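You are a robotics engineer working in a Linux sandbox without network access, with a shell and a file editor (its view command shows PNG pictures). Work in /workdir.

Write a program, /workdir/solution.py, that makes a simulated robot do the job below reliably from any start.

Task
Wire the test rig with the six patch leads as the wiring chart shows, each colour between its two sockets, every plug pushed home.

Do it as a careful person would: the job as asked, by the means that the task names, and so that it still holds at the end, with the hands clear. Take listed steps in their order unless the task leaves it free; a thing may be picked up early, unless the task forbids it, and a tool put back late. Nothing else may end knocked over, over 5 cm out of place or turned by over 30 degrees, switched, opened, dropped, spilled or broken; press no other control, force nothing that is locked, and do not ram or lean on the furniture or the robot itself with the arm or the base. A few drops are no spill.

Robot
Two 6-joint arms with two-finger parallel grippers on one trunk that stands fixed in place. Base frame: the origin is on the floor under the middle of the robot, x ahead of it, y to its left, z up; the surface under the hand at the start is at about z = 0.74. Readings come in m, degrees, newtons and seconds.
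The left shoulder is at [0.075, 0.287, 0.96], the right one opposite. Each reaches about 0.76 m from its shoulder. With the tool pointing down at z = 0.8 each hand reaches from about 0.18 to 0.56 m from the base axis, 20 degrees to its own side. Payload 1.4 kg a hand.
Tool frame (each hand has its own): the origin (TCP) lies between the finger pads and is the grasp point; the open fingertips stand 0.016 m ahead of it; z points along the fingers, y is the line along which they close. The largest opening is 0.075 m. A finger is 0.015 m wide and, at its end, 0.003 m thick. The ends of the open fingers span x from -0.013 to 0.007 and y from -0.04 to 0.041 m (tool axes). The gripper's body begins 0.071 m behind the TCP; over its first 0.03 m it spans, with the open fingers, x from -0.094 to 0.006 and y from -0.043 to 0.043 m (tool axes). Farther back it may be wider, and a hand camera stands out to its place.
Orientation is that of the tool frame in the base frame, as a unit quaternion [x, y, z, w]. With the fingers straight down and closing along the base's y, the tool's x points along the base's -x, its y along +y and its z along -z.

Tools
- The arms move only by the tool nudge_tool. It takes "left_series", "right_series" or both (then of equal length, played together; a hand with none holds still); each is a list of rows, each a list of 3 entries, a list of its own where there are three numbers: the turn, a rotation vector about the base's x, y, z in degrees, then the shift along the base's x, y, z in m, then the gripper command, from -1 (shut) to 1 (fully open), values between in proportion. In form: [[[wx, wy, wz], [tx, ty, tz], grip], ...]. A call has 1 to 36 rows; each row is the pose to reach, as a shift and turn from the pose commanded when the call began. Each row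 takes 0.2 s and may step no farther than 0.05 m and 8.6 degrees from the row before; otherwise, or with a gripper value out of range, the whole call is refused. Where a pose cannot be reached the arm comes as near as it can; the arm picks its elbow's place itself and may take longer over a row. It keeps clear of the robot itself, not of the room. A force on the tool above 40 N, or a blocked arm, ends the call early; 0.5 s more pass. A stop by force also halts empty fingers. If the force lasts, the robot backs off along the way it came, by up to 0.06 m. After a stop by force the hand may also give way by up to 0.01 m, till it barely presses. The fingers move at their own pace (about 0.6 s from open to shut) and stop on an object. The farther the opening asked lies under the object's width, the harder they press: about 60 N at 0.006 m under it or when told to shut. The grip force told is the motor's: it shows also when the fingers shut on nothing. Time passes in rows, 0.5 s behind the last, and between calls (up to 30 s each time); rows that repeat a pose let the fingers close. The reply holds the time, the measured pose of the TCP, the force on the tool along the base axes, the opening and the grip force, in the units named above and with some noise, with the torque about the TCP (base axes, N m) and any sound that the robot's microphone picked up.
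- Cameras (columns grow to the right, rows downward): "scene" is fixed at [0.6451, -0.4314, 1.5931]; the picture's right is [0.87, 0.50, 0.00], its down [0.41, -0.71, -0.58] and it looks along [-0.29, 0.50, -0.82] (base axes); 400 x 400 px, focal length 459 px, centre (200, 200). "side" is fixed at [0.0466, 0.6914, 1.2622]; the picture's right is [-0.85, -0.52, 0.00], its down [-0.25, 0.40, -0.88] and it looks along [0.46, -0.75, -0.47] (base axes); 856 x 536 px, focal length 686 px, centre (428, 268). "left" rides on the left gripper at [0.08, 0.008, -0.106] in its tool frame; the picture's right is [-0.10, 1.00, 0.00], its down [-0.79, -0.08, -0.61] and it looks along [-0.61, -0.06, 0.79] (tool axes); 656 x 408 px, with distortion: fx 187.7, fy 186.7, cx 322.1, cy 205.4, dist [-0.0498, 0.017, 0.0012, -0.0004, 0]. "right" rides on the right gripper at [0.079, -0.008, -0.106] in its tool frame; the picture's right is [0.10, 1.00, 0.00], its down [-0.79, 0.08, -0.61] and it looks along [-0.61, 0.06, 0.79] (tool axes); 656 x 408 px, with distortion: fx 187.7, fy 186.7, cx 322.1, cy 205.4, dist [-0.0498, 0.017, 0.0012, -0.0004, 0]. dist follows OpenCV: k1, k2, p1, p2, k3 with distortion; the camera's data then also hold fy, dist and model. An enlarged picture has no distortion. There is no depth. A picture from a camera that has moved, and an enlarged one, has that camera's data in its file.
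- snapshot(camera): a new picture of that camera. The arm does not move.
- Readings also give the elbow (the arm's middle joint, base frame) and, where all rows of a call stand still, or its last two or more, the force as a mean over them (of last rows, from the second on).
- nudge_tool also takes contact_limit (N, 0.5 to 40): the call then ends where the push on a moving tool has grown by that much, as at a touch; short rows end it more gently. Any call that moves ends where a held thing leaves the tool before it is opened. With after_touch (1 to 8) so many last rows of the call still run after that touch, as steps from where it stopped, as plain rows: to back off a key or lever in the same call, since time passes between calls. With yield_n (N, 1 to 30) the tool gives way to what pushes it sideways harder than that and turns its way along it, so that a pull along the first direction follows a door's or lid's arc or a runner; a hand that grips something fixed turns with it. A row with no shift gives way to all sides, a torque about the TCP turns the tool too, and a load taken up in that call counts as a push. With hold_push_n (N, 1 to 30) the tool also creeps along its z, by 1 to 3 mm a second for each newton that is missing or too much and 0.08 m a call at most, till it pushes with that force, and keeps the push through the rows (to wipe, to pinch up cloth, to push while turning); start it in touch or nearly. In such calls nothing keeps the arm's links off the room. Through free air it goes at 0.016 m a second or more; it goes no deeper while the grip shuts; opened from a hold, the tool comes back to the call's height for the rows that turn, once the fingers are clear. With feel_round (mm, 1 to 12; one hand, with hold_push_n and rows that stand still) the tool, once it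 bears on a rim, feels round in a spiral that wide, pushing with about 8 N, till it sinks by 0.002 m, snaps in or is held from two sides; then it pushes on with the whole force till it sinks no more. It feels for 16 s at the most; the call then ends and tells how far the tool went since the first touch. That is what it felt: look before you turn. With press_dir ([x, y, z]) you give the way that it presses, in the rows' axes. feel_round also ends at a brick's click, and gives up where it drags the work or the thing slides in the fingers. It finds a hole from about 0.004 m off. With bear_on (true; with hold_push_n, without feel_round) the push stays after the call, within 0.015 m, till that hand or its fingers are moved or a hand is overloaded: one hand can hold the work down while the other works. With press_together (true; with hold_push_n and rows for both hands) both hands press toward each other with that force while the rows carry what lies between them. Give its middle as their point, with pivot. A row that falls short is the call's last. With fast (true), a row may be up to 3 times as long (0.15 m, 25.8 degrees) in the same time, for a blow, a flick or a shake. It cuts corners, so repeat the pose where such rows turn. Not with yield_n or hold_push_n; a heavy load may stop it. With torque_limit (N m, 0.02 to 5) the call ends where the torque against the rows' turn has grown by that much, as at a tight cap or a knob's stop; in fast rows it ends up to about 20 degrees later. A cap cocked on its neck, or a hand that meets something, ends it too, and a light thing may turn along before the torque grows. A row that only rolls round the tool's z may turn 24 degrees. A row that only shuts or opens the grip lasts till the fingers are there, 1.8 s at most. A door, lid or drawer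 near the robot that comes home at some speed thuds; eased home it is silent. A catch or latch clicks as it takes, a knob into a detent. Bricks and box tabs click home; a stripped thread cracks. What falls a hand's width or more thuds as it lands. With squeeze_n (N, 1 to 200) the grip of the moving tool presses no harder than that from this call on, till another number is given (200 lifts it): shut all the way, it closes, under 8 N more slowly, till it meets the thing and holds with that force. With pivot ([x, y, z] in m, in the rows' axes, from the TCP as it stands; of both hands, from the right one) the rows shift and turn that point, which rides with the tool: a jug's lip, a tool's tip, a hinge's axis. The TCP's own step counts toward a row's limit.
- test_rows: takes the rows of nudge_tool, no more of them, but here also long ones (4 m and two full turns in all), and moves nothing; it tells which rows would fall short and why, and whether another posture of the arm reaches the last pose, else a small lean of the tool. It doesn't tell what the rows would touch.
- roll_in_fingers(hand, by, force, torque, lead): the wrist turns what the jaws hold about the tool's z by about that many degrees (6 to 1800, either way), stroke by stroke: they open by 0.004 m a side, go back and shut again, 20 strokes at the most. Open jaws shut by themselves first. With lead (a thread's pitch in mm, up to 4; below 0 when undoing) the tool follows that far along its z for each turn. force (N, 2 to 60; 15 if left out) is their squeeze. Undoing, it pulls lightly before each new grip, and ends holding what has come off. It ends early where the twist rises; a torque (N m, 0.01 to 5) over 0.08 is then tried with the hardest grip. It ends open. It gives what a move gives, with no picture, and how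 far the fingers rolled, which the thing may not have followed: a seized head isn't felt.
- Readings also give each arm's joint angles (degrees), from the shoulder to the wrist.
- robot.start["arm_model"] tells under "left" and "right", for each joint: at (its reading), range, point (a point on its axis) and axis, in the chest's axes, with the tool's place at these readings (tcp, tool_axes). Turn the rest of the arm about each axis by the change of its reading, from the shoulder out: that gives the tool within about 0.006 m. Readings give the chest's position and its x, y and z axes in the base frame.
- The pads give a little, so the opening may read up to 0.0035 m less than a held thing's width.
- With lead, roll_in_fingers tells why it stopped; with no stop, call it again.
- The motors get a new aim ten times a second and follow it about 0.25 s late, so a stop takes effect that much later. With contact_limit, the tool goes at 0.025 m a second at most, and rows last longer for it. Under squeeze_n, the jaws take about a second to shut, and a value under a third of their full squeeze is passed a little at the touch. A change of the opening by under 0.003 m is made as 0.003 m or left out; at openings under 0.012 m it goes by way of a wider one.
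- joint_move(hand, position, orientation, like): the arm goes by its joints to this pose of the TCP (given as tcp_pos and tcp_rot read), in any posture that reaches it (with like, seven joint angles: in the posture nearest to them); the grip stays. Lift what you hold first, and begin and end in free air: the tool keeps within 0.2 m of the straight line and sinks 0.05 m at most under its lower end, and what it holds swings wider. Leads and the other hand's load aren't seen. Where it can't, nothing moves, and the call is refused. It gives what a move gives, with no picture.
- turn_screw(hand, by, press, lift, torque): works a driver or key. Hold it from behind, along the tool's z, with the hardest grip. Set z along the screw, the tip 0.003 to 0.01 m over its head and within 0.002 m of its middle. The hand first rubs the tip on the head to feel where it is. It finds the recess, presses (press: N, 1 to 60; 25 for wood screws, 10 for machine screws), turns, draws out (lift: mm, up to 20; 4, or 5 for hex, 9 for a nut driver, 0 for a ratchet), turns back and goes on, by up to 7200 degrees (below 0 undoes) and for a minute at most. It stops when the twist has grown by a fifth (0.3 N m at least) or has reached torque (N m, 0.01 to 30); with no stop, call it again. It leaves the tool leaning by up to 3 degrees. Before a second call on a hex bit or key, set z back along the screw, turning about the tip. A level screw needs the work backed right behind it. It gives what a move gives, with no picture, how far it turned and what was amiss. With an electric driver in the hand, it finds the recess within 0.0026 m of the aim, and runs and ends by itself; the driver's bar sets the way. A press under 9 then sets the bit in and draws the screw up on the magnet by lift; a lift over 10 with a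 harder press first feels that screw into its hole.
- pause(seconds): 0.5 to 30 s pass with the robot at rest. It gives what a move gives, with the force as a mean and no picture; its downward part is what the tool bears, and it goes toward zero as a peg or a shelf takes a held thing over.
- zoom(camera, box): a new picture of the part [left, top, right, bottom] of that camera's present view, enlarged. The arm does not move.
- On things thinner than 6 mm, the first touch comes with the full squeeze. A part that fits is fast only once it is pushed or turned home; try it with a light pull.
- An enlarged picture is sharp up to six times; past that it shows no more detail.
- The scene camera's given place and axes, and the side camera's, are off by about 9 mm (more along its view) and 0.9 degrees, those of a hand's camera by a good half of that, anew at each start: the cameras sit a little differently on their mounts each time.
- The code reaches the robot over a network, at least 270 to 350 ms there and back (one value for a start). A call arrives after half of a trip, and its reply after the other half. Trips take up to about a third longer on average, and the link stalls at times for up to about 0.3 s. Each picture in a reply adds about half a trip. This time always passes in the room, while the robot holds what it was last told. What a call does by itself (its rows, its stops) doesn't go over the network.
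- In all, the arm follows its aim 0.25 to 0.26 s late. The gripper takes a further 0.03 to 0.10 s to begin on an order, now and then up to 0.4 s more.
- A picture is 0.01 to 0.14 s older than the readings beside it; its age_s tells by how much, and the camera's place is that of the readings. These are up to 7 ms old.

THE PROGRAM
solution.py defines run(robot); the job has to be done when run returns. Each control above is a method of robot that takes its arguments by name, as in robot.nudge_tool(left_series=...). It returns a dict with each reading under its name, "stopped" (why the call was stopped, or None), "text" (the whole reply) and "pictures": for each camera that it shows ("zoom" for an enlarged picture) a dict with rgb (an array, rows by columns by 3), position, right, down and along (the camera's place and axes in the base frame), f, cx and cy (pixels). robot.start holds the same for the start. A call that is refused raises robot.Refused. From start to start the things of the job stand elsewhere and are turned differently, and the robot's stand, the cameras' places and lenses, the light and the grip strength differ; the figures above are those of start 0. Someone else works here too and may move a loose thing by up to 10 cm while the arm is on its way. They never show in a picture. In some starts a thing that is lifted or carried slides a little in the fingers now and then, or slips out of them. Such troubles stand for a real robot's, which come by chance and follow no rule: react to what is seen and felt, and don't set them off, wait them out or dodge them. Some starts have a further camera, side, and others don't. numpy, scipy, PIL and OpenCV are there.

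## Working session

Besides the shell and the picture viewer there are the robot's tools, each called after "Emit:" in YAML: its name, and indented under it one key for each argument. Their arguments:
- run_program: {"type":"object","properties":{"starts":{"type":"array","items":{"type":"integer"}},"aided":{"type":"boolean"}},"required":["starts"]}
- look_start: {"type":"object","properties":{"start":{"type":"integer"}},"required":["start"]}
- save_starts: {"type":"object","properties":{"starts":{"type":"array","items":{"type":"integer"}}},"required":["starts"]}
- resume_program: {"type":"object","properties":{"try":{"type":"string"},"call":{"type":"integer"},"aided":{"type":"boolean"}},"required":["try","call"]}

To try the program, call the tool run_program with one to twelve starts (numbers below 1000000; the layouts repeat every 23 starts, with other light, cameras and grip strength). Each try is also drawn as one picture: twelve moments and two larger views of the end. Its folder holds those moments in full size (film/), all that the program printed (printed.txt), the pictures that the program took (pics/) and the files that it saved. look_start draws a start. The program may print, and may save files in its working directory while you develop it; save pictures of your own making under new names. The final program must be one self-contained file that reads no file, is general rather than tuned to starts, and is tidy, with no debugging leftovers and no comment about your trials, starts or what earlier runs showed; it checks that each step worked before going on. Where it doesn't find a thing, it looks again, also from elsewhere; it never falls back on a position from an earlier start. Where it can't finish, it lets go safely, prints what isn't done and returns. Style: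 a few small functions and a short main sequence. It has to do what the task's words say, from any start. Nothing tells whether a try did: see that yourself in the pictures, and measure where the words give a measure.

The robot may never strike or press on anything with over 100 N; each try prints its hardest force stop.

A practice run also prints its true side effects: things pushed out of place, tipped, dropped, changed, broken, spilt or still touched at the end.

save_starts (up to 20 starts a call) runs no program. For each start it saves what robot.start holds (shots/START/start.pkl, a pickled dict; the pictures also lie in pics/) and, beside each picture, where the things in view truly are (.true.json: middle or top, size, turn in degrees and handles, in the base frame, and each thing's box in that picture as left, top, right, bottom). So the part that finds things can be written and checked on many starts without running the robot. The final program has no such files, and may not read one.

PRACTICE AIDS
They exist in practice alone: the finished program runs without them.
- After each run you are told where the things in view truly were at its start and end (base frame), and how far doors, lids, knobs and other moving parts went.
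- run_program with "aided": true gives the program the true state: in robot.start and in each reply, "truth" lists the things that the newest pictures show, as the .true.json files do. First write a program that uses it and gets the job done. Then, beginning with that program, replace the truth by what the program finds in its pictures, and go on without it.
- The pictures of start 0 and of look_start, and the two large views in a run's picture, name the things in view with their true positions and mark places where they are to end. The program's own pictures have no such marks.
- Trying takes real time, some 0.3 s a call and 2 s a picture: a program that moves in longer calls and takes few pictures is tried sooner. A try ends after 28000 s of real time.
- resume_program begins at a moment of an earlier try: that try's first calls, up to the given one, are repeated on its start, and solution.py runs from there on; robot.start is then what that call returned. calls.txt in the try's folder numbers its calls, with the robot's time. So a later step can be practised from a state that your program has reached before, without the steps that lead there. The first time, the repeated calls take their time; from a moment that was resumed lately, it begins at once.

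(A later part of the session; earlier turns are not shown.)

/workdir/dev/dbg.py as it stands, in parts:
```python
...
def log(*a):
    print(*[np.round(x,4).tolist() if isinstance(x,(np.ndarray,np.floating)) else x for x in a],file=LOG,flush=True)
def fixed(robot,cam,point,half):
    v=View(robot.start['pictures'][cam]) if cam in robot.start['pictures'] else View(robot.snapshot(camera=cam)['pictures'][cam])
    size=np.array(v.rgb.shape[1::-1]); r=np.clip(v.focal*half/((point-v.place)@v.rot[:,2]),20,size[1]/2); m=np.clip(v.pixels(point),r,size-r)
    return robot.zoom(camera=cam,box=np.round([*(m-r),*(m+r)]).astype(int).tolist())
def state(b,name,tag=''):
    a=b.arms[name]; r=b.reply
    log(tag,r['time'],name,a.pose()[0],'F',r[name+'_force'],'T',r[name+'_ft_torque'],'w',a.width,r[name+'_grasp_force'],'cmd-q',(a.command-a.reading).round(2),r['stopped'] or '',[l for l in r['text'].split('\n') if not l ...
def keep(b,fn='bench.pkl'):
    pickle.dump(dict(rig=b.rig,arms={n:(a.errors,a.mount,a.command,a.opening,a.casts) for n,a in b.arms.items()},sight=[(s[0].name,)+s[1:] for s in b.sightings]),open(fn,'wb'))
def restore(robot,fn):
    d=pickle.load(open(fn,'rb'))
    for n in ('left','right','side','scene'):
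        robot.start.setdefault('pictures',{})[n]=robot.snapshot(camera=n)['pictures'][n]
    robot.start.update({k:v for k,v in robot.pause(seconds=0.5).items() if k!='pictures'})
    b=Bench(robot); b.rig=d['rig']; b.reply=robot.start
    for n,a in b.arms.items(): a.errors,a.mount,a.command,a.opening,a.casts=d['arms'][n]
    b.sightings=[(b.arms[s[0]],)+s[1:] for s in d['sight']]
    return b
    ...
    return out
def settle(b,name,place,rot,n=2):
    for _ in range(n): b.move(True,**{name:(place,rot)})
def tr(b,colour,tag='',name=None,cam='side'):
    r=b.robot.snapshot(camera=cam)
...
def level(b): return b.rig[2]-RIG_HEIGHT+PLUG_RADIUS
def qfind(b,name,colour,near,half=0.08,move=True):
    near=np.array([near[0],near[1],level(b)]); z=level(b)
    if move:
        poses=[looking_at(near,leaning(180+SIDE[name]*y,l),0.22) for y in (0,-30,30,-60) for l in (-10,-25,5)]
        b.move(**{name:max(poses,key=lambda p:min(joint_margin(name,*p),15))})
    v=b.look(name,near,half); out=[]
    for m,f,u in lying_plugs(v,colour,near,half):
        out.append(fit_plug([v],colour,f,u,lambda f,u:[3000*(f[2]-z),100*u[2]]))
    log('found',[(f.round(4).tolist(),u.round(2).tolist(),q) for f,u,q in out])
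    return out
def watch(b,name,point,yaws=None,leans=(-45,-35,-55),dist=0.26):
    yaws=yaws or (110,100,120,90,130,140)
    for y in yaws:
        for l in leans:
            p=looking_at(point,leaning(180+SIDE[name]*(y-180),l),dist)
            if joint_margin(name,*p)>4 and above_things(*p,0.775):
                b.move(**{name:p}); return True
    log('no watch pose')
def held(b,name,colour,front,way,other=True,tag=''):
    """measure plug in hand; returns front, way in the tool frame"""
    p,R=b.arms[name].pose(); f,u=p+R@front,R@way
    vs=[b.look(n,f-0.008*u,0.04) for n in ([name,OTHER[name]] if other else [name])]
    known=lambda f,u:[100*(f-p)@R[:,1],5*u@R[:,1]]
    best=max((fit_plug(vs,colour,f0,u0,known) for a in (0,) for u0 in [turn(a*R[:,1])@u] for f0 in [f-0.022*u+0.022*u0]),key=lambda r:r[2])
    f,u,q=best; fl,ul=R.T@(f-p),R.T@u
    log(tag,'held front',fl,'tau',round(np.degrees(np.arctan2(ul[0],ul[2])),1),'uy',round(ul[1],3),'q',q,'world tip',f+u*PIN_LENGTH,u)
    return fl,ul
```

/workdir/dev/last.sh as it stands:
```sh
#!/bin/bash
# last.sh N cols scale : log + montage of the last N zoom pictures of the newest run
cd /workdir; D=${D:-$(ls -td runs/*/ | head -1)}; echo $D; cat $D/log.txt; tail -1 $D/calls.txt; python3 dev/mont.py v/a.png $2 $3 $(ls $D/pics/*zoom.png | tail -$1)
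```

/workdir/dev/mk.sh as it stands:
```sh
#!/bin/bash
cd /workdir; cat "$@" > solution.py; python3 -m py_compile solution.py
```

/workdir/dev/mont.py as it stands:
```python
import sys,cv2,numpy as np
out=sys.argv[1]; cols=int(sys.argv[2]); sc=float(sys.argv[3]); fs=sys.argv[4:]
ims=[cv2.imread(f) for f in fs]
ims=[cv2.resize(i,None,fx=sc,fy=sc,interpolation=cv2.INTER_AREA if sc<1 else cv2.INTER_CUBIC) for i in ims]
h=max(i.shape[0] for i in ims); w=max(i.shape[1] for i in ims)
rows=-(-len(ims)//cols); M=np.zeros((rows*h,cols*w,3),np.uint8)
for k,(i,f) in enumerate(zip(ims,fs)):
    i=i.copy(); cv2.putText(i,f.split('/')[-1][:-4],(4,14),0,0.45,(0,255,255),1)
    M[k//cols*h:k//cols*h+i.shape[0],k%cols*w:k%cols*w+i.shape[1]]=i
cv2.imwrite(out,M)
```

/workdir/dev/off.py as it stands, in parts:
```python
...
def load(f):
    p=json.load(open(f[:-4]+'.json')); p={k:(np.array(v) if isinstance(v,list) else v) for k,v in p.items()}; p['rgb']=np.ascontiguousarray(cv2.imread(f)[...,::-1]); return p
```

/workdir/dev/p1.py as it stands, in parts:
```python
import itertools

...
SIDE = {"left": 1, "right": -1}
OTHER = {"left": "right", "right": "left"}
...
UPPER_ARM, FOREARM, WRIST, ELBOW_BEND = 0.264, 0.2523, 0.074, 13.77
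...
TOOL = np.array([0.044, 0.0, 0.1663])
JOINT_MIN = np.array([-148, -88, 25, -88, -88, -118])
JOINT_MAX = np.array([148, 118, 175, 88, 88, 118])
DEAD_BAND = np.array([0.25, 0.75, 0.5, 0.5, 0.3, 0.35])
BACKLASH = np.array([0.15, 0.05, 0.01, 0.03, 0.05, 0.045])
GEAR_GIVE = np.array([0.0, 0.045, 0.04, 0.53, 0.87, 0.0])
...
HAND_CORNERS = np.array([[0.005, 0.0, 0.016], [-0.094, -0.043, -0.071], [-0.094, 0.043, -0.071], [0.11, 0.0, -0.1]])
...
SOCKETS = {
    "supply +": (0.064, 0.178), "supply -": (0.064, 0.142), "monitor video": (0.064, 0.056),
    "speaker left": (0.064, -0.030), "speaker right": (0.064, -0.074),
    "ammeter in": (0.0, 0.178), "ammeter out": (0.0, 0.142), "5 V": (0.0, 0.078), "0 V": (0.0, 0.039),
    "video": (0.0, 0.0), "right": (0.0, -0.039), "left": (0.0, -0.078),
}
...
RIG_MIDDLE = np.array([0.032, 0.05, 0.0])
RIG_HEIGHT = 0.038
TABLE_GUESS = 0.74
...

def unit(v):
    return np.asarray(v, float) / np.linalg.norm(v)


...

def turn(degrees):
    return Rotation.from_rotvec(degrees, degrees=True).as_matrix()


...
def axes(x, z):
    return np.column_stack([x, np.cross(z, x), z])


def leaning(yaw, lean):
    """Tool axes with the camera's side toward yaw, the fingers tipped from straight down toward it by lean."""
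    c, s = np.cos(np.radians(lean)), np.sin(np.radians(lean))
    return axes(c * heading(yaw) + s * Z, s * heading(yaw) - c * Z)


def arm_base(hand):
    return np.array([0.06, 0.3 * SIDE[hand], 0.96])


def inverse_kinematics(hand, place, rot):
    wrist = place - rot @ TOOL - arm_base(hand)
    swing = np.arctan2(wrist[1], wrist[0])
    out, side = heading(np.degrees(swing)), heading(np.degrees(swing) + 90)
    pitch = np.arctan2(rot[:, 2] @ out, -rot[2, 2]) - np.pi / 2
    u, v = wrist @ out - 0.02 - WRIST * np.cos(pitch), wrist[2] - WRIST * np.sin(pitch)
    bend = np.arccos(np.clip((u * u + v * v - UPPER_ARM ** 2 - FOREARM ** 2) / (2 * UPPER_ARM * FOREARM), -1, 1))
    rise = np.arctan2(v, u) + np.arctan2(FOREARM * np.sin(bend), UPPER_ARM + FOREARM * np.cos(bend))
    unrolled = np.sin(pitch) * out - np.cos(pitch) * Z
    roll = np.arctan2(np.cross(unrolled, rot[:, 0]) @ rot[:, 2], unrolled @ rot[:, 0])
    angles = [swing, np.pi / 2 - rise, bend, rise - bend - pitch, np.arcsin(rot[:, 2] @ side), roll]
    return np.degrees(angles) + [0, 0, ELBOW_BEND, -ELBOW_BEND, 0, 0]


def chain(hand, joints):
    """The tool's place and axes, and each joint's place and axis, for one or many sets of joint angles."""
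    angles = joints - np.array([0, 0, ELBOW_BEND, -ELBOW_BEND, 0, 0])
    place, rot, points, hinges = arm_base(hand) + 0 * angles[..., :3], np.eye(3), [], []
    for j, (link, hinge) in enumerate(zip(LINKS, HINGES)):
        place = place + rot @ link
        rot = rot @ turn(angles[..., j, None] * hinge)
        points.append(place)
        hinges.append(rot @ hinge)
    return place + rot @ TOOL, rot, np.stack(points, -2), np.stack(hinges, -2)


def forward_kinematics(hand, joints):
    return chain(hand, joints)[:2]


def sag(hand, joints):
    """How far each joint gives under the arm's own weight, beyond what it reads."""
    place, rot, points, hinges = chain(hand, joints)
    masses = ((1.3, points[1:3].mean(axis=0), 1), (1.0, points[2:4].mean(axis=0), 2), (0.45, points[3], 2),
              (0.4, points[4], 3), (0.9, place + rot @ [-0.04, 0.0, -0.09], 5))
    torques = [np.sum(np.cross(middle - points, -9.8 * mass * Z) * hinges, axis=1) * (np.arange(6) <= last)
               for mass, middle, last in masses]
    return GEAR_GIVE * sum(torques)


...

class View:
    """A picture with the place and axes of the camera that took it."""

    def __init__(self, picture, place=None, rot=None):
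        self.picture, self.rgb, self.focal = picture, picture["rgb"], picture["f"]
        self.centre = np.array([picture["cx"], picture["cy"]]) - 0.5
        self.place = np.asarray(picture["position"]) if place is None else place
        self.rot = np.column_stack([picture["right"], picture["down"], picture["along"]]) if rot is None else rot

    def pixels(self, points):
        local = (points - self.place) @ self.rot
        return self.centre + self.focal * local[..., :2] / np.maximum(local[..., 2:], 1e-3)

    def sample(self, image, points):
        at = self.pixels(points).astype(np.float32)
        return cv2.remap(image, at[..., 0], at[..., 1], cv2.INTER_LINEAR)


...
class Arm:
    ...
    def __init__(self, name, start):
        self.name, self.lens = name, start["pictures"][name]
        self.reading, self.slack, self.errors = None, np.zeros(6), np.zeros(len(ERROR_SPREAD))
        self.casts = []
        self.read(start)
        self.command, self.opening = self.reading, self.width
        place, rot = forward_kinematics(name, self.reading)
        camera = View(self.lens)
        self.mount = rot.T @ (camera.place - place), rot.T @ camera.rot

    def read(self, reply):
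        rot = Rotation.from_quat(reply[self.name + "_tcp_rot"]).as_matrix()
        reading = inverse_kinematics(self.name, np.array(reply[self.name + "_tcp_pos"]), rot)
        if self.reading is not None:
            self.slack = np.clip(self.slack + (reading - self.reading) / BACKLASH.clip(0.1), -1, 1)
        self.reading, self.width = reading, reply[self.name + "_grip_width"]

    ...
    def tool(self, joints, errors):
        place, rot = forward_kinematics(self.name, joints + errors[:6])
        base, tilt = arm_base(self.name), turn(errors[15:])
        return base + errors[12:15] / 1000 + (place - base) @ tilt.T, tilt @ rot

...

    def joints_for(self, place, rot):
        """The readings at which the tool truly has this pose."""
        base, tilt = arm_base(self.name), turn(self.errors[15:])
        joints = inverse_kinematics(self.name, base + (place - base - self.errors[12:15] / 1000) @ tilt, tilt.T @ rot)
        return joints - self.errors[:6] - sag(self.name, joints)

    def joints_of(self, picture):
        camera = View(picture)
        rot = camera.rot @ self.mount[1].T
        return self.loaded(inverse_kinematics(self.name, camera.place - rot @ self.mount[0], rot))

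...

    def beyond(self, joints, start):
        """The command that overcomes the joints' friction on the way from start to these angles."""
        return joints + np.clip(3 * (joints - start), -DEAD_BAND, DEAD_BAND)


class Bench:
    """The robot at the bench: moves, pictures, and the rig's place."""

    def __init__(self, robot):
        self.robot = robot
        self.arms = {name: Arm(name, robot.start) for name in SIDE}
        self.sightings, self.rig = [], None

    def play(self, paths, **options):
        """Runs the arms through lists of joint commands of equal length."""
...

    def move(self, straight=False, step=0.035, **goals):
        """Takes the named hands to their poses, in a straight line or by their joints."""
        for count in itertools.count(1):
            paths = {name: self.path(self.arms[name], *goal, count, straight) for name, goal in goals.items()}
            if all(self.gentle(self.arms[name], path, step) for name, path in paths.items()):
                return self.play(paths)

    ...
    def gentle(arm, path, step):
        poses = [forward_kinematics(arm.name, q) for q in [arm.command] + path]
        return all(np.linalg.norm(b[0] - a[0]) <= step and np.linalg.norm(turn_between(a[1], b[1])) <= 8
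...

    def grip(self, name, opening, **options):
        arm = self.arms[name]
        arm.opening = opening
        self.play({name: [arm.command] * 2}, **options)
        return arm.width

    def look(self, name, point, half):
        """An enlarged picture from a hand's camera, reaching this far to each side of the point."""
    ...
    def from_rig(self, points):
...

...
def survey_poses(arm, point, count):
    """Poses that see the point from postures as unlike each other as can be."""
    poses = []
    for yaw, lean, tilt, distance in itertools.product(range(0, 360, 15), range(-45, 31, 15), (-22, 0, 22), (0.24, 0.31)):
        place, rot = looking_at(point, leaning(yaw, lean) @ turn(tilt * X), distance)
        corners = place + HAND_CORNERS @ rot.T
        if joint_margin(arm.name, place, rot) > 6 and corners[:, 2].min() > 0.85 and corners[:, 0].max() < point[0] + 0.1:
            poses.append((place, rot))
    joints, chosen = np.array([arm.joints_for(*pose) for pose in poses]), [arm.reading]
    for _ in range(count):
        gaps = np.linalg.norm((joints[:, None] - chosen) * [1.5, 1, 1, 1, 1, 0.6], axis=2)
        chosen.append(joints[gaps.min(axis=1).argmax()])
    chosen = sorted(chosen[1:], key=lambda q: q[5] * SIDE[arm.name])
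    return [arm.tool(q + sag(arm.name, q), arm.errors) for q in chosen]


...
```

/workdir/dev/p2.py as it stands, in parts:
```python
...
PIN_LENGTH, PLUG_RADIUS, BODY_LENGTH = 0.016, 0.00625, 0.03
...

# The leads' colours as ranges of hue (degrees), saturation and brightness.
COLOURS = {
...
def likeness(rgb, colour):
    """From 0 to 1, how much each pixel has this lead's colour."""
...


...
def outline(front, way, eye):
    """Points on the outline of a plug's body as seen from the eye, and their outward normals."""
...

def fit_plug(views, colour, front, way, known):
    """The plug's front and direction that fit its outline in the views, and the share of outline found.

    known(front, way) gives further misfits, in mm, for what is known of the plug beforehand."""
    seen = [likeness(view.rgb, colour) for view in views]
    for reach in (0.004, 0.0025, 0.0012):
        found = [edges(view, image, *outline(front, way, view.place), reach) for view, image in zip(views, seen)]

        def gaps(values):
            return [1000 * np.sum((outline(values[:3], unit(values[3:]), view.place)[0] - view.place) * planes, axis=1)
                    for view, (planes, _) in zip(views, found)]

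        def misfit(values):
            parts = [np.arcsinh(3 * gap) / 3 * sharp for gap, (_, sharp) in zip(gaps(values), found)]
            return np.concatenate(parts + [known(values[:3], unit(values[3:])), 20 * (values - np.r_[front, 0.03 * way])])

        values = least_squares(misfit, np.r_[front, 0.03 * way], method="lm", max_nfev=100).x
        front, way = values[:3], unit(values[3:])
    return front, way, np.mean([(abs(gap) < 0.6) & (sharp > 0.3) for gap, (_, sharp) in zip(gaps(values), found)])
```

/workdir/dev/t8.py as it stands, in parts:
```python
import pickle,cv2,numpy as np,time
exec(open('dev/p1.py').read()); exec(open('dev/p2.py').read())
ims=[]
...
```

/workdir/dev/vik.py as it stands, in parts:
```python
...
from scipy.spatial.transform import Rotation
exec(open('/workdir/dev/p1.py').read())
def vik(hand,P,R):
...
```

```bash
cd /workdir && python3 - <<'E'
s=open('dev/p1.py').read()
def sub(a,b,new):
    global s
    i=s.index(a); j=s.index(b,i); s=s[:i]+new+s[j:]
sub('def unit(','def turn(','''def dot(a, b):
    return np.sum(a * b, axis=-1)


def unit(v):
    return np.asarray(v, float) / np.linalg.norm(v, axis=-1, keepdims=True)


def heading(degrees):
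    return np.multiply.outer(np.cos(np.radians(degrees)), X) + np.multiply.outer(np.sin(np.radians(degrees)), Y)


''')
sub('def inverse_kinematics(','def chain(','''def inverse_kinematics(hand, place, rot):
    wrist, along, across = place - rot @ TOOL - arm_base(hand), rot[..., 2], rot[..., 0]
    swing = np.arctan2(wrist[..., 1], wrist[..., 0])
    out, side = heading(np.degrees(swing)), heading(np.degrees(swing) + 90)
    pitch = np.arctan2(dot(along, out), -along[..., 2]) - np.pi / 2
    u, v = dot(wrist, out) - 0.02 - WRIST * np.cos(pitch), wrist[..., 2] - WRIST * np.sin(pitch)
    bend = np.arccos(np.clip((u * u + v * v - UPPER_ARM ** 2 - FOREARM ** 2) / (2 * UPPER_ARM * FOREARM), -1, 1))
    rise = np.arctan2(v, u) + np.arctan2(FOREARM * np.sin(bend), UPPER_ARM + FOREARM * np.cos(bend))
    unrolled = np.sin(pitch)[..., None] * out - np.cos(pitch)[..., None] * Z
    roll = np.arctan2(dot(np.cross(unrolled, across), along), dot(unrolled, across))
    angles = [swing, np.pi / 2 - rise, bend, rise - bend - pitch, np.arcsin(dot(along, side).clip(-1, 1)), roll]
    return np.degrees(np.stack(angles, -1)) + [0, 0, ELBOW_BEND, -ELBOW_BEND, 0, 0]


''')
sub('def sag(','class View','''def levers(hand, joints, point, force):
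    """The torque about each joint of a force at a point."""
    points, hinges = chain(hand, joints)[2:]
    return dot(np.cross(point[..., None, :] - points, force), hinges)


def sag(hand, joints):
    """How far each joint gives under the arm's own weight, beyond what it reads."""
    place, rot, points, hinges = chain(hand, joints)
    masses = ((1.3, points[..., 1:3, :].mean(axis=-2), 1), (1.0, points[..., 2:4, :].mean(axis=-2), 2),
              (0.45, points[..., 3, :], 2), (0.4, points[..., 4, :], 3), (0.9, place + rot @ [-0.04, 0.0, -0.09], 5))
    return GEAR_GIVE * sum(dot(np.cross(middle[..., None, :] - points, -9.8 * mass * Z), hinges) * (np.arange(6) <= last)
                           for mass, middle, last in masses)


def joint_margin(hand, place, rot):
    joints = inverse_kinematics(hand, place, rot)
    return np.minimum(joints - JOINT_MIN, JOINT_MAX - joints).min(axis=-1)


def carried(points, place, rot):
    """Points given in the tool's axes, in the base frame, for one or many poses of the tool."""
    return place[..., None, :] + points @ np.swapaxes(rot, -1, -2)


''')
sub('    def joints_for(','    def joints_of(','''    def pose_at(self, readings):
        return self.tool(readings + sag(self.name, readings), self.errors)

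    def joints_for(self, place, rot):
        """The readings at which the tool truly has this pose."""
        base, tilt = arm_base(self.name), turn(self.errors[15:])
        joints = inverse_kinematics(self.name, base + (place - base - self.errors[12:15] / 1000) @ tilt, tilt.T @ rot)
        return joints - self.errors[:6] - sag(self.name, joints - self.errors[:6])

    def margin(self, place, rot):
        """How many degrees the joints are from their ends at this pose."""
        joints = inverse_kinematics(self.name, place, rot) - self.errors[:6]
        return np.minimum(joints - JOINT_MIN, JOINT_MAX - joints).min(axis=-1)

    def route(self, place, rot, count, detour=0 * Z):
        """Poses along a line to this pose, bulging by the detour, with the wrist turning as its joints allow."""
        parts = np.arange(1, count + 1)[:, None] / count
        start, bulge = self.pose()[0], np.minimum(1, 4 * np.minimum(parts, 1 - parts))
        rots = self.pose_at(self.reading + parts * (self.joints_for(place, rot) - self.reading))[1]
        return start + parts * (place - start) + bulge * detour, rots

    def commands(self, places, rots):
        """Joint commands for these poses that allow for the joints' friction and play."""
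        way = self.joints_for(places, rots)
        last_step = way[-1] - (way[-2] if len(way) > 2 else self.reading - BACKLASH * self.slack)
        lead = np.clip(3 * last_step * max(1, len(way) / 3), -DEAD_BAND - BACKLASH, DEAD_BAND + BACKLASH)
        fading = np.clip(1 - 2 * np.arange(1, len(way) + 1)[:, None] / len(way), 0, 1)
        return list(way + lead + fading * (self.command - self.reading - lead))

''')
sub('    def beyond(','class Bench','''    def gentle(self, path, step):
        places, rots = forward_kinematics(self.name, np.array([self.command] + path))
        turns = Rotation.from_matrix(rots[1:] @ np.swapaxes(rots[:-1], 1, 2)).magnitude()
        return np.linalg.norm(np.diff(places, axis=0), axis=1).max() <= step and np.degrees(turns.max()) <= 8.2


''')
sub('    def move(','    def grip(','''    def follow(self, routes, step):
        """Runs the arms along routes, which give a wanted number of poses, in rows no longer than the step."""
        for count in itertools.count(1):
            paths = {name: self.arms[name].commands(*route(count)) for name, route in routes.items()}
            if count > 100 or all(self.arms[name].gentle(path, step) for name, path in paths.items()):
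                return self.play(paths)

    def move(self, step=0.04, detour=0 * Z, **goals):
        """Takes the named hands straight to their poses."""
        return self.follow({name: functools.partial(self.arms[name].route, *goal, detour=detour)
                            for name, goal in goals.items()}, step)

    def settle(self, name, place, rot, within=0.001, step=0.01):
        """Moves a hand to a pose and corrects it till it is there."""
        for _ in range(4):
            self.move(step, **{name: (place, rot)})
            at, at_rot = self.arms[name].pose()
            if np.linalg.norm(carried(0.02 * Z, at, at_rot) - carried(0.02 * Z, place, rot)) < within:
                return True
        return False

''')
s=s.replace("import itertools","import functools\nimport itertools")
s=s.replace("self.casts = []","self.casts, self.plug = [], None")
s=s.replace("[arm.tool(q + sag(arm.name, q), arm.errors) for q in chosen]","[arm.pose_at(q) for q in chosen]")
open('dev/p1.py','w').write(s)

s=open('dev/p2.py').read()
s=s.replace('''def fit_plug(views, colour, front, way, known):''','''def fit_plug(views, seen, front, way, known):''').replace('''    seen = [likeness(view.rgb, colour) for view in views]
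    for reach''','''    for reach''')
s+='''

def without_fingers(seen, view, arms):
    """The likeness picture with the places of the fingers marked as unknown."""
    for arm, side in itertools.product(arms, (1, -1)):
        inner = arm.width / 2 - 0.0003
        slices = [[(x, side * y, z) for x in (0.0065, back - 0.001) for y in (inner, inner + thick + 0.001)]
                  for z, back, thick in FINGER]
        for corners in carried(np.array([a + b for a, b in zip(slices, slices[1:])]), *arm.pose()):
            if ((corners - view.place) @ view.rot[:, 2]).min() > 0.02:
                cv2.fillConvexPoly(seen, cv2.convexHull(view.pixels(corners).round().astype(np.int32)), 0.5)
    return seen


def body_match(view, seen, fronts, ways):
    """For many guesses of a plug's pose, how well its colour fills the body's outline and ends there."""
    aside = unit(np.cross(ways, view.place - fronts))[:, None]
    stations = [(behind, side * (PLUG_RADIUS + gap), -np.sign(gap))
                for behind in np.arange(0.002, 0.028, 0.003) for side in (1, -1) for gap in (-0.0015, 0.0015)]
    stations += [(behind, side * 0.0045, sign) for side in (1, -1) for behind, sign in ((-0.005, -3), (0.036, -1))]
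    behind, across, signs = np.array(stations).T
    points = fronts[:, None] - behind[:, None] * ways[:, None] + across[:, None] * aside
    return (view.sample(seen - 0.5, points) * signs).sum(axis=1)
'''
s=s.replace('''# The leads' colours''','''# A finger: at places along the tool's z, the x of its slanted edge and its thickness.
FINGER = ((0.017, -0.003, 0.003), (0.0, -0.022, 0.008), (-0.02, -0.047, 0.02), (-0.055, -0.094, 0.04))

# The leads' colours''')
open('dev/p2.py','w').write(s)
s=open('dev/dbg.py').read()
s=s.replace("fit_plug([v],colour,f,u,","fit_plug([v],[likeness(v.rgb,colour)],f,u,")
i=s.index('def held(')
s=s[:i]
s=s.replace("""def settle(b,name,place,rot,n=2):
    for _ in range(n): b.move(True,**{name:(place,rot)})
""","")
s=s.replace("a.opening,a.casts) for","a.opening,a.casts,a.plug) for").replace("a.command,a.opening,a.casts=d['arms'][n]","a.command,a.opening,a.casts,a.plug=(d['arms'][n]+(None,))[:6]")
s+='''
SHOT=[0]
def overlay(views,seen,f,u,tag=''):
    ims=[]
    for v,sn in zip(views,seen):
        im=np.ascontiguousarray(np.clip(v.rgb*1.25,0,255).astype(np.uint8)[...,::-1])
        cs,_=cv2.findContours((sn==0.5).astype(np.uint8),cv2.RETR_EXTERNAL,cv2.CHAIN_APPROX_SIMPLE); cv2.drawContours(im,[c for c in cs if len(c)>8],-1,(255,0,255),1)
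        if f is not None:
            for p in v.pixels(np.vstack([outline(f,u,v.place)[0],f+u*PIN_LENGTH,f-u*0.03])): cv2.circle(im,tuple(np.clip(np.round(p),-999,999).astype(int).tolist()),2,(0,255,0),-1)
        ims.append(im[:,122:534])
    SHOT[0]+=1; cv2.imwrite('o%03d_%s.jpg'%(SHOT[0],tag),np.hstack(ims)); pickle.dump(([(dict(v.picture,rgb=cv2.imencode('.jpg',np.clip(v.rgb*0.85,0,255).astype(np.uint8),[1,95])[1]),v.place,v.rot) for v in views],f,u),open('o%03d.pkl'%SHOT[0],'wb'))
def torques(b,name):
    a=b.arms[name]; p,R,pts,hs=chain(name,a.reading); F,T=np.array(b.reply[name+'_force']),np.array(b.reply[name+'_ft_torque'])
    return dot(np.cross(p-pts,F)+T,hs)
'''
open('dev/dbg.py','w').write(s)
E
cat > dev/p3.py <<'E'


# ---------------------------------------------------------------- handling plugs

# The hold for plugging in: the body's front and the pin's direction in the tool's axes.
END_ON = 20
END_ON_WAY = turn(END_ON * Y) @ Z
END_ON_FRONT = np.array([0.001, 0.0, 0.016]) + 0.012 * END_ON_WAY


def slant(way):
    return np.degrees(np.arctan2(way[0], way[2]))


def measure_held(bench, name, colour, cameras=tuple(SIDE)):
    """Finds from pictures how the plug lies in this hand's fingers; tells how much of its outline was found."""
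    arm = bench.arms[name]
    place, rot = arm.pose()
    front, way = place + rot @ arm.plug[0], rot @ arm.plug[1]
    views = [bench.look(camera, front - 0.012 * way, 0.04) for camera in cameras]
    seen = [without_fingers(likeness(view.rgb, colour), view, bench.arms.values()) for view in views]
    twist, slide, shift = np.mgrid[-30:31:5, -10:11:1.5, -6:7:1.5].reshape(3, -1, 1)
    ways = turn(twist * rot[:, 1]) @ way
    fronts = front - 0.02 * way + (0.02 + slide / 1000) * ways + shift / 1000 * np.cross(ways, rot[:, 1])
    match = sum(body_match(view, image, fronts, ways) for view, image in zip(views, seen))
    best = np.argmax(match - np.hypot(np.hypot(twist / 3, slide), shift)[:, 0] / 5)
    front, way, share = fit_plug(views, seen, fronts[best], ways[best],
                                 lambda front, way: [150 * (front - place) @ rot[:, 1], 5 * way @ rot[:, 1]])
    arm.plug = rot.T @ (front - place), rot.T @ way
    overlay(views, seen, front, way, 'held'); log('  held', name, arm.plug[0], round(slant(arm.plug[1]), 1), arm.plug[1][1], 'share', share, 'match', match[best])
    return share


def vise(front, way, side):
    """The helping hand's pose that grips the front of a plug from this side, all in the holding hand's axes."""
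    rot = axes(-way, unit(side * Y - way * (side * way[1])))
    return front - rot @ [-0.002, 0.0, 0.011], rot


def within(pose, local):
    return pose[0] + pose[1] @ local[0], pose[1] @ local[1]


def backed(pose, distance):
    return pose[0] - distance * pose[1][..., 2], pose[1]


def meeting(bench, name, near):
    """A pose for the holding hand at which the other can take the plug and turn it, and the side it comes from."""
    arm, helper = bench.arms[name], bench.arms[OTHER[name]]
    yaw, pitch, roll = np.mgrid[-40:41:10, 15:71:9, -170:181:10].reshape(3, -1, 1)
    rots = turn(yaw * Z) @ turn((90 + pitch) * Y) @ turn(roll * Z)
    options = []
    for side, offset in itertools.product((1, -1), [0 * Z]):
        pose = near + offset, rots
        grips = [within(pose, vise(*plug, side)) for plug in (arm.plug, (END_ON_FRONT, END_ON_WAY))]
        grips += [backed(grip, 0.05) for grip in grips]
        margin = np.min([arm.margin(*pose)] + [helper.margin(*grip) for grip in grips], axis=0)
        low = np.min([carried(HAND_CORNERS, *each)[..., 2].min(axis=-1) for each in [pose] + grips], axis=0)
        score = np.minimum(margin, 25) + 1000 * np.minimum(low - 0.83, 0)
        options.append((score.max(), (pose[0], rots[score.argmax()]), side))
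    log('meeting', [o[0] for o in options])
    return max(options, key=lambda option: option[0])[1:]


def regrip(bench, name, colour, near):
    """The other hand holds the plug by its front and turns it, so that this hand can take it end-on."""
    arm, helper = bench.arms[name], bench.arms[OTHER[name]]
    pose, side = meeting(bench, name, near)
    bench.move(**{name: pose})
    helper.opening = 0.022
    bench.move(**{helper.name: backed(within(pose, vise(*arm.plug, side)), 0.05)})
    measure_held(bench, name, colour)
    pose = arm.pose()
    bench.settle(helper.name, *within(pose, vise(*arm.plug, side)), within=0.0015); state(bench, helper.name, within(pose, vise(*arm.plug, side))[0]); fixed(bench.robot, 'scene', pose[0], 0.07)
    bench.grip(helper.name, 0.0); state(bench, helper.name)
    pose, (place, rot) = arm.pose(), helper.pose()
    helper.plug = rot.T @ (pose[0] + pose[1] @ arm.plug[0] - place), rot.T @ pose[1] @ arm.plug[1]; log(*helper.plug)
    bench.grip(name, 0.028)
    start, pose = arm.plug, arm.pose()

    def roll(count):
        parts = np.arange(1, count + 1)[:, None] / count
        ways = turn(parts * (END_ON - slant(start[1])) * Y) @ start[1]
        rears = (1 - parts) * (start[0] - 0.025 * start[1]) + parts * (END_ON_FRONT - 0.025 * END_ON_WAY)
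        fronts = rears + (0.025 + 0.006 * np.sin(np.pi * parts)) * ways
        return [np.array(column) for column in zip(*(within(pose, vise(*plug, side)) for plug in zip(fronts, ways)))]

    bench.follow({helper.name: roll}, 0.01)
    place, rot = within(arm.pose(), vise(END_ON_FRONT, END_ON_WAY, side))
    goal = arm.pose()[0] + arm.pose()[1] @ END_ON_FRONT - rot @ helper.plug[0], rot
    bench.settle(helper.name, *goal, within=0.0015); state(bench, helper.name, goal[0]); fixed(bench.robot, 'scene', pose[0], 0.07)
    measure_held(bench, helper.name, colour)
    bench.grip(name, 0.0); state(bench, name)
    bench.grip(helper.name, 0.022)
    bench.move(0.02, **{helper.name: backed(helper.pose(), 0.04)})
    arm.plug = END_ON_FRONT, END_ON_WAY
    measure_held(bench, name, colour)
E
cat > dev/e12.py <<'E'
def run(robot):
    b=restore(robot,'/workdir/runs/010_start0/bench.pkl'); t=time.time(); n='right'; h='left'; arm=b.arms[n]; harm=b.arms[h]
    f,u,q=min(qfind(b,n,'yellow',(0.33,-0.13)),key=lambda p:p[0][0])
    R=leaning(np.degrees(np.arctan2(u[1],u[0])),0); P=f-u*0.020-R@[0.005,0,0.016]; P[2]=level(b)-PLUG_RADIUS+0.0185
    v=b.look(n,f,0.04)
    b.grip(n,0.022); b.move(right=(P+0.04*Z,R)); v2=b.look(n,f,0.04)
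    log('tri',*fit_plug([v,v2],[likeness(x.rgb,'yellow') for x in (v,v2)],f,u,lambda f,u:[0]))
    b.settle(n,P,R); state(b,n,P)
    b.grip(n,0.0); state(b,n,'shut')
    p,R=arm.pose(); arm.plug=R.T@(f-p),R.T@u; log(*arm.plug)
    b.move(right=(P+0.09*Z,R))
    regrip(b,n,'yellow',np.array([0.36,-0.05,0.9])); keep(b)
    log(time.time()-t)
E
cat > dev/ov.sh <<'E'
#!/bin/bash
# ov.sh cols scale pattern... : montage of files in run dir D
cd /workdir; D=${D:-$(ls -td runs/*/ | head -1)}; c=$1; s=$2; shift 2; fs=""; for p in "$@"; do fs="$fs $(ls $D/$p)"; done; python3 dev/mont.py v/a.png $c $s $fs
E
chmod +x dev/ov.sh; dev/mk.sh dev/p1.py dev/p2.py dev/p3.py dev/dbg.py dev/e12.py
```

```text
(no output)
```

Emit:
resume_program:
  try: "010_start0"
  call: 37

```text
start 0: the program ran to its end; ended at 127 s after 37 calls; force stops 0; side effects: rig yellow a is still touched; rig yellow lead is still touched; picture: runs/014_start0/film.png
truly, at the start (base frame, m): red patch lead middle [0.254, -0.335, 0.742]; red plug middle [0.354, -0.288, 0.746], turned 124.0 degrees; red plug middle [0.335, -0.259, 0.746], turned 124.0 degrees; orange patch lead middle [0.279, 0.238, 0.742]; orange plug middle [0.39, 0.243, 0.746], turned 101.0 degrees; orange plug middle [0.383, 0.276, 0.746], turned 101.0 degrees; black patch lead middle [0.371, -0.047, 0.744]; black plug middle [0.353, 0.063, 0.746], turned -157.0 degrees; black plug middle [0.322, 0.049, 0.746], turned -157.0 degrees; yellow patch lead middle [0.298, -0.048, 0.742]; yellow plug middle [0.319, -0.157, 0.746], turned 20.0 degrees; yellow plug middle [0.351, -0.145, 0.746], turned 20.0 degrees; white patch lead middle [0.397, 0.208, 0.742]; white plug middle [0.501, 0.18, 0.746], turned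 78.0 degrees; white plug middle [0.508, 0.214, 0.746], turned 78.0 degrees; blue patch lead middle [0.347, -0.213, 0.742]
truly, at the end (base frame, m): red patch lead middle [0.254, -0.335, 0.742]; red plug middle [0.354, -0.288, 0.746], turned 124.0 degrees; red plug middle [0.335, -0.259, 0.746], turned 124.0 degrees; orange patch lead middle [0.279, 0.238, 0.742]; orange plug middle [0.39, 0.243, 0.746], turned 101.0 degrees; orange plug middle [0.383, 0.276, 0.746], turned 101.0 degrees; black patch lead middle [0.371, -0.047, 0.744]; black plug middle [0.353, 0.063, 0.746], turned -157.0 degrees; black plug middle [0.322, 0.049, 0.746], turned -157.0 degrees; yellow patch lead middle [0.322, -0.02, 0.803]; yellow plug middle [0.385, -0.052, 0.888], turned 70.0 degrees; yellow plug middle [0.358, -0.136, 0.746], turned 19.0 degrees; white patch lead middle [0.397, 0.208, 0.742]; white plug middle [0.501, 0.18, 0.746], turned 78.0 degrees; white plug middle [0.508, 0.214, 0.746], turned 78.0 degrees; blue patch lead middle [0.347, -0.213, 0.742]
```

```bash
cd /workdir && D=$(ls -td runs/*/ | head -1); cat $D/log.txt; ls $D/pics | grep png | tail -12; dev/ov.sh 2 0.8 'o*.jpg'
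```

```text
found [([0.3172, -0.1652, 0.7463], [0.34, -0.94, -0.0], np.float64(1.0)), ([0.3497, -0.1536, 0.7463], [0.34, -0.94, -0.0], np.float64(1.0))]
tri [0.3156, -0.1652, 0.7482] [0.341, -0.9399, -0.016] 0.9688
[0.3088, -0.1416, 0.7586] 95.3 right [0.3093, -0.1415, 0.7584] F [-1.5, -0.4, 0.9] T [-0.03, -0.02, -0.04] w 0.0221 0.1 cmd-q [0.09, -0.4, 0.09, -0.54, 0.27, 0.05]  
shut 96.7 right [0.3093, -0.1411, 0.7584] F [-0.8, -1.0, -1.2] T [-0.07, -0.06, 0.01] w 0.0105 60.1 cmd-q [0.06, -0.43, 0.17, -0.62, 0.16, 0.01]  
[0.0253, 0.0006, 0.0121] [1.0, -0.0002, -0.0008]
meeting [np.float64(22.034792388330004), np.float64(6.3727170896546)]
  held right [0.0244, -0.0002, 0.0113] 89.7 -0.0016 share 0.7344 match 31.9612
[0.3796, -0.0554, 0.9153] 111.4 left [0.3784, -0.0553, 0.9137] F [-3.2, 1.1, -1.2] T [0.03, 0.02, 0.01] w 0.0221 0.1 cmd-q [0.21, -0.79, 0.29, -0.84, -0.1, 0.07]  
 113.4 left [0.3784, -0.0554, 0.9138] F [-0.9, -1.1, -0.3] T [-0.04, -0.1, -0.01] w 0.0105 59.5 cmd-q [0.22, -0.68, 0.1, -0.59, -0.04, 0.1]  
[-0.0033, 0.0004, 0.0103] [-1.0, -0.0087, -0.0042]
[0.3852, -0.0484, 0.8947] 119.0 left [0.3859, -0.0477, 0.8952] F [1.9, 0.3, 3.1] T [0.08, 0.04, 0.02] w 0.0105 60.5 cmd-q [-0.09, 0.81, 0.25, 0.32, -0.43, 0.09]  
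  held left [-0.0117, 0.0013, 0.0108] -88.5 -0.0202 share 0.2188 match 11.8991
 122.4 right [0.3589, -0.0501, 0.8967] F [-0.5, -0.9, 2.0] T [0.0, 0.11, -0.02] w 0.0107 59.8 cmd-q [0.14, 0.53, 0.2, -0.37, -0.71, -0.08]  
  held right [0.0052, -0.0005, 0.0275] 18.9 0.0399 share 0.4844 match 23.7606
59.178621768951416
055_scene.png
058_zoom.png
059_zoom.png
063_zoom.png
074_zoom.png
075_zoom.png
081_zoom.png
087_zoom.png
088_zoom.png
089_zoom.png
094_zoom.png
095_zoom.png
```

View /workdir/v/a.png

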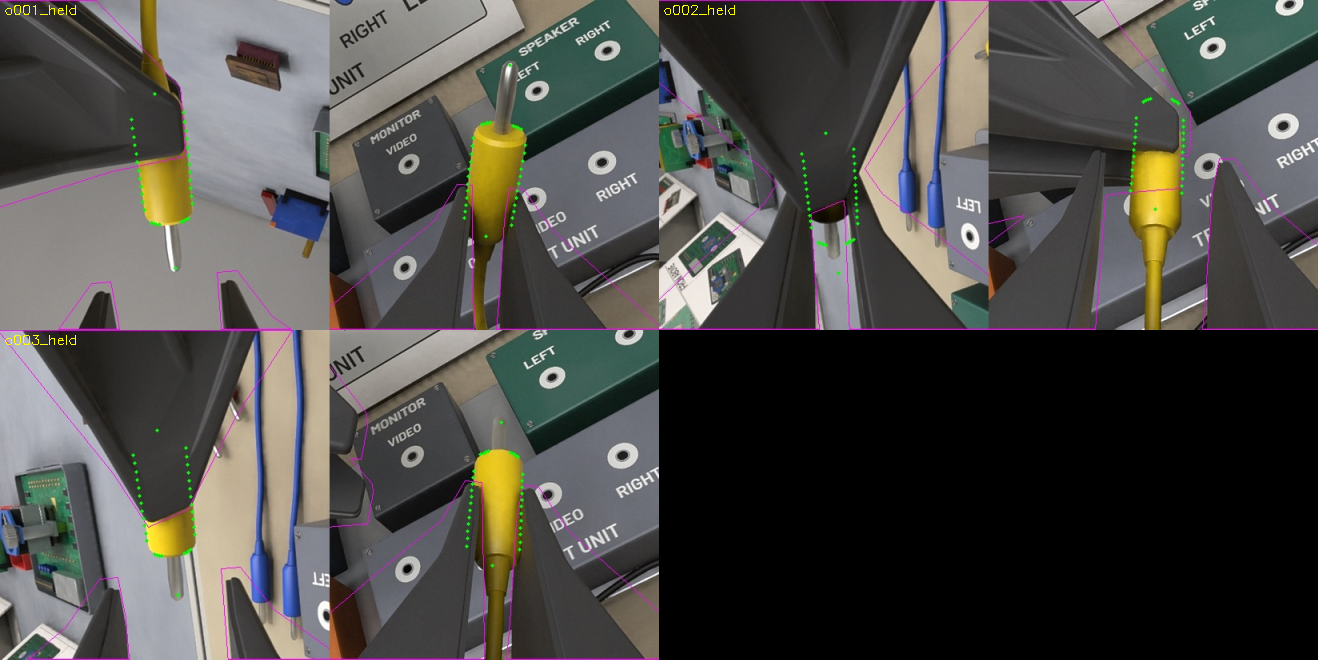

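```bash
cd /workdir && tail -2 runs/014_start0/calls.txt && sed -i 's/^RIG_HEIGHT = 0.038/RIG_HEIGHT = 0.036/' dev/p1.py && sed -i 's/5 \* way @ rot\[:, 1\]/30 * way @ rot[:, 1]/' dev/p3.py && cat > dev/e13.py <<'E'
def run(robot):
    b=restore(robot,'/workdir/runs/014_start0/bench.pkl'); t=time.time(); n='right'; h='left'; arm=b.arms[n]; harm=b.arms[h]
    measure_held(b,n,'yellow'); fl,ul=arm.plug
    S=b.from_rig(np.array([*SOCKETS['video'],0]))
    def pose(hh,d=0*X):
        R=leaning(200,-20); R=turn(np.degrees(np.cross(R@ul,-Z)))@R
        return S+d+hh*Z-R@(fl+PIN_LENGTH*ul),R
    b.move(left=backed(harm.pose(),0.06)); watch(b,'left',S+0.01*Z)
    b.move(right=pose(0.07)); b.settle(n,*pose(0.012)); measure_held(b,n,'yellow'); fl,ul=arm.plug
    def rep(tag):
        p,R=arm.pose(); log(tag,'tip-S',(p+R@(fl+PIN_LENGTH*ul)-S)*1000,'u',R@ul,'F',b.reply[n+'_force'],'tq',torques(b,n).round(2),'dq',(arm.command-arm.reading).round(2),b.reply['stopped'] or '',[l for l in b.reply['text'].split('\n') if not l.startswith(('left_','right_','chest','time','left joints','right joints'))] or '')
    b.settle(n,*pose(0.002)); rep('above'); keep(b)
    b.move(0.003,right=pose(-0.005)); rep('in')
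    K=np.array([80,80,80,10,10,10])*np.pi/180
    for F in (3,6,9,12,16,20,25):
        p,R=arm.pose(); depth=(p+R@(fl+PIN_LENGTH*ul)-S)[2]
        q=arm.joints_for(*pose(depth)); c=q+levers(n,q,S,-F*Z)/K
        b.play({n:list(np.linspace(arm.command,c,4)[1:])+[c]*2}); rep(F)
        b.look(h,S+0.015*Z,0.035)
    log(time.time()-t)
E
dev/mk.sh dev/p1.py dev/p2.py dev/p3.py dev/dbg.py dev/e13.py
```

```text
73 125.7 s zoom
74 126.2 s zoom
```

Emit:
resume_program:
  try: "014_start0"
  call: 74

```text
start 0: the program ran to its end; ended at 177 s after 35 calls; force stops 0; side effects: rig yellow a is still touched; rig yellow lead is still touched; picture: runs/015_start0/film.png
truly, at the start (base frame, m): red patch lead middle [0.254, -0.335, 0.742]; red plug middle [0.354, -0.288, 0.746], turned 124.0 degrees; red plug middle [0.335, -0.259, 0.746], turned 124.0 degrees; orange patch lead middle [0.279, 0.238, 0.742]; orange plug middle [0.39, 0.243, 0.746], turned 101.0 degrees; orange plug middle [0.383, 0.276, 0.746], turned 101.0 degrees; black patch lead middle [0.371, -0.047, 0.744]; black plug middle [0.353, 0.063, 0.746], turned -157.0 degrees; black plug middle [0.322, 0.049, 0.746], turned -157.0 degrees; yellow patch lead middle [0.298, -0.048, 0.742]; yellow plug middle [0.319, -0.157, 0.746], turned 20.0 degrees; yellow plug middle [0.351, -0.145, 0.746], turned 20.0 degrees; white patch lead middle [0.397, 0.208, 0.742]; white plug middle [0.501, 0.18, 0.746], turned 78.0 degrees; white plug middle [0.508, 0.214, 0.746], turned 78.0 degrees; blue patch lead middle [0.347, -0.213, 0.742]
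truly, at the end (base frame, m): red patch lead middle [0.254, -0.335, 0.742]; red plug middle [0.354, -0.288, 0.746], turned 124.0 degrees; red plug middle [0.335, -0.259, 0.746], turned 124.0 degrees; orange patch lead middle [0.279, 0.238, 0.742]; orange plug middle [0.39, 0.243, 0.746], turned 101.0 degrees; orange plug middle [0.383, 0.276, 0.746], turned 101.0 degrees; black patch lead middle [0.371, -0.047, 0.744]; black plug middle [0.354, 0.063, 0.746], turned -157.0 degrees; black plug middle [0.322, 0.049, 0.746], turned -157.0 degrees; yellow patch lead middle [0.375, 0.016, 0.768]; yellow plug middle [0.417, -0.06, 0.787], turned 38.0 degrees; yellow plug middle [0.346, -0.097, 0.747], turned -5.0 degrees; white patch lead middle [0.397, 0.208, 0.742]; white plug middle [0.501, 0.18, 0.746], turned 78.0 degrees; white plug middle [0.508, 0.214, 0.746], turned 78.0 degrees; blue patch lead middle [0.347, -0.213, 0.742]
```

```bash
cd /workdir && dev/last.sh 9 5 0.5
```

```text
runs/015_start0/
  held right [0.0036, -0.0004, 0.0295] 1.5 0.0037 share 0.4375 match 26.5479
  held right [0.0072, -0.0017, 0.0206] 3.2 0.0012 share 0.2344 match 23.7439
above tip-S [-23.0864, -4.5138, 17.4253] u [0.6573, -0.2415, -0.7139] F [-3.1, -3.3, 0.6] tq [-0.29, 0.38, 1.41, 0.77, -0.25, 0.09] dq [-24.68, 18.58, -48.98, 44.75, 39.96, 60.65]  
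in tip-S [-22.6655, -3.969, 11.113] u [0.6591, -0.2371, -0.7137] F [-2.7, -3.0, 1.6] tq [-0.28, -0.07, 1.02, 0.62, -0.38, 0.06] dq [-24.66, 18.18, -48.62, 45.15, 39.77, 61.03]  
3 tip-S [-24.8048, -7.0762, 11.2551] u [0.6516, -0.2484, -0.7168] F [0.0, -0.1, -0.5] tq [-0.01, 0.15, 0.09, -0.02, 0.06, 0.03] dq [-24.4, 17.49, -49.5, 45.62, 39.38, 60.54]  
6 tip-S [-24.7892, -6.6307, 11.0145] u [0.6504, -0.2476, -0.7181] F [-0.8, -1.9, 0.8] tq [-0.42, -0.04, 0.51, 0.31, -0.26, 0.03] dq [-24.31, 18.3, -48.94, 44.94, 39.17, 60.57]  
9 tip-S [-25.4701, -7.3655, 5.2498] u [0.6483, -0.2518, -0.7185] F [-0.6, -0.3, 2.8] tq [0.06, -0.92, -0.33, 0.08, -0.3, -0.08] dq [-24.52, 18.28, -48.49, 44.91, 39.23, 60.41]  
12 tip-S [-22.5428, -8.5183, 4.1328] u [0.6651, -0.2627, -0.699] F [-1.5, -1.9, 4.9] tq [-0.28, -1.41, -0.09, 0.35, -0.76, -0.1] dq [-24.6, 18.59, -47.32, 44.57, 40.79, 60.52]  
16 tip-S [-21.3939, -8.4123, 2.298] u [0.6829, -0.2722, -0.6779] F [-2.6, -0.9, 8.2] tq [0.31, -2.67, -0.8, 0.23, -1.13, -0.18] dq [-25.02, 18.83, -46.68, 44.93, 42.41, 60.53]  
20 tip-S [-20.167, -8.3283, 1.395] u [0.702, -0.2894, -0.6507] F [-3.3, -0.3, 11.7] tq [0.66, -3.95, -1.46, 0.17, -1.65, -0.31] dq [-25.57, 18.75, -45.4, 44.54, 44.58, 60.6]  
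25 tip-S [-18.5448, -8.7338, -0.2657] u [0.7247, -0.3039, -0.6185] F [-4.1, -1.2, 15.3] tq [0.6, -5.11, -1.68, 0.26, -2.3, -0.43] dq [-26.07, 18.82, -44.51, 45.06, 46.93, 60.98]  
96.27477669715881
109 176.9 s zoom
```

View /workdir/v/a.png

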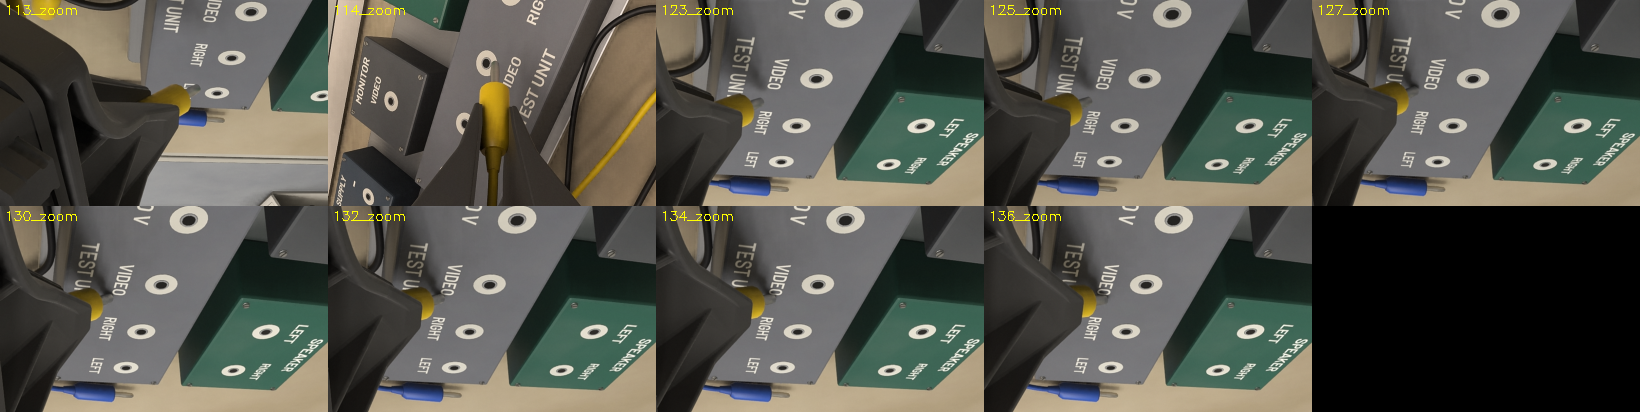

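```bash
cd /workdir && sed -n 72,95p runs/015_start0/calls.txt; cat runs/015_start0/printed.txt | head; ls runs/015_start0/film; python3 - <<'E'
import pickle,numpy as np
d=pickle.load(open('runs/014_start0/bench.pkl','rb'))
for n,a in d['arms'].items(): print(n,a[2].round(1),a[5])
exec(open('dev/p1.py').read())
print(inverse_kinematics('right',np.array([0.42,-0.07,0.88]),leaning(200,-20)))
E
dev/ov.sh 2 0.6 'o*.jpg'
```

```text
72 125.3 s nudge_tool
73 125.7 s zoom
74 126.2 s zoom
75 126.8 s snapshot
76 127.3 s snapshot
77 127.9 s snapshot
78 128.4 s snapshot
79 130.0 s pause
80 130.4 s zoom
81 130.9 s zoom
82 132.7 s nudge_tool
83 135.8 s nudge_tool
84 138.4 s nudge_tool
85 141.7 s nudge_tool
86 142.7 s nudge_tool
87 143.8 s nudge_tool
88 144.9 s nudge_tool
89 145.2 s zoom
90 145.8 s zoom
91 149.5 s nudge_tool
92 150.5 s nudge_tool
93 151.6 s nudge_tool
94 152.7 s nudge_tool
95 160.0 s nudge_tool
00_72s.png
01_78s.png
02_90s.png
03_97s.png
04_105s.png
05_118s.png
06_124s.png
07_136s.png
08_144s.png
09_152s.png
10_169s.png
11_177s.png
left [-22.5  54.7  63.3  61.1 -65.4  -6.3] (array([-0.01174636,  0.00126402,  0.0108446 ]), array([-0.99943092, -0.0202073 ,  0.0270094 ]))
right [ 65.9  27.3 129.   -6.6 -61.4 -90.7] (array([ 0.00515824, -0.00046741,  0.02753224]), array([0.32401523, 0.03989443, 0.94521033]))
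[33.04421748 28.33696379 91.84850353 40.29112514 -4.42734969 12.28216056]
```

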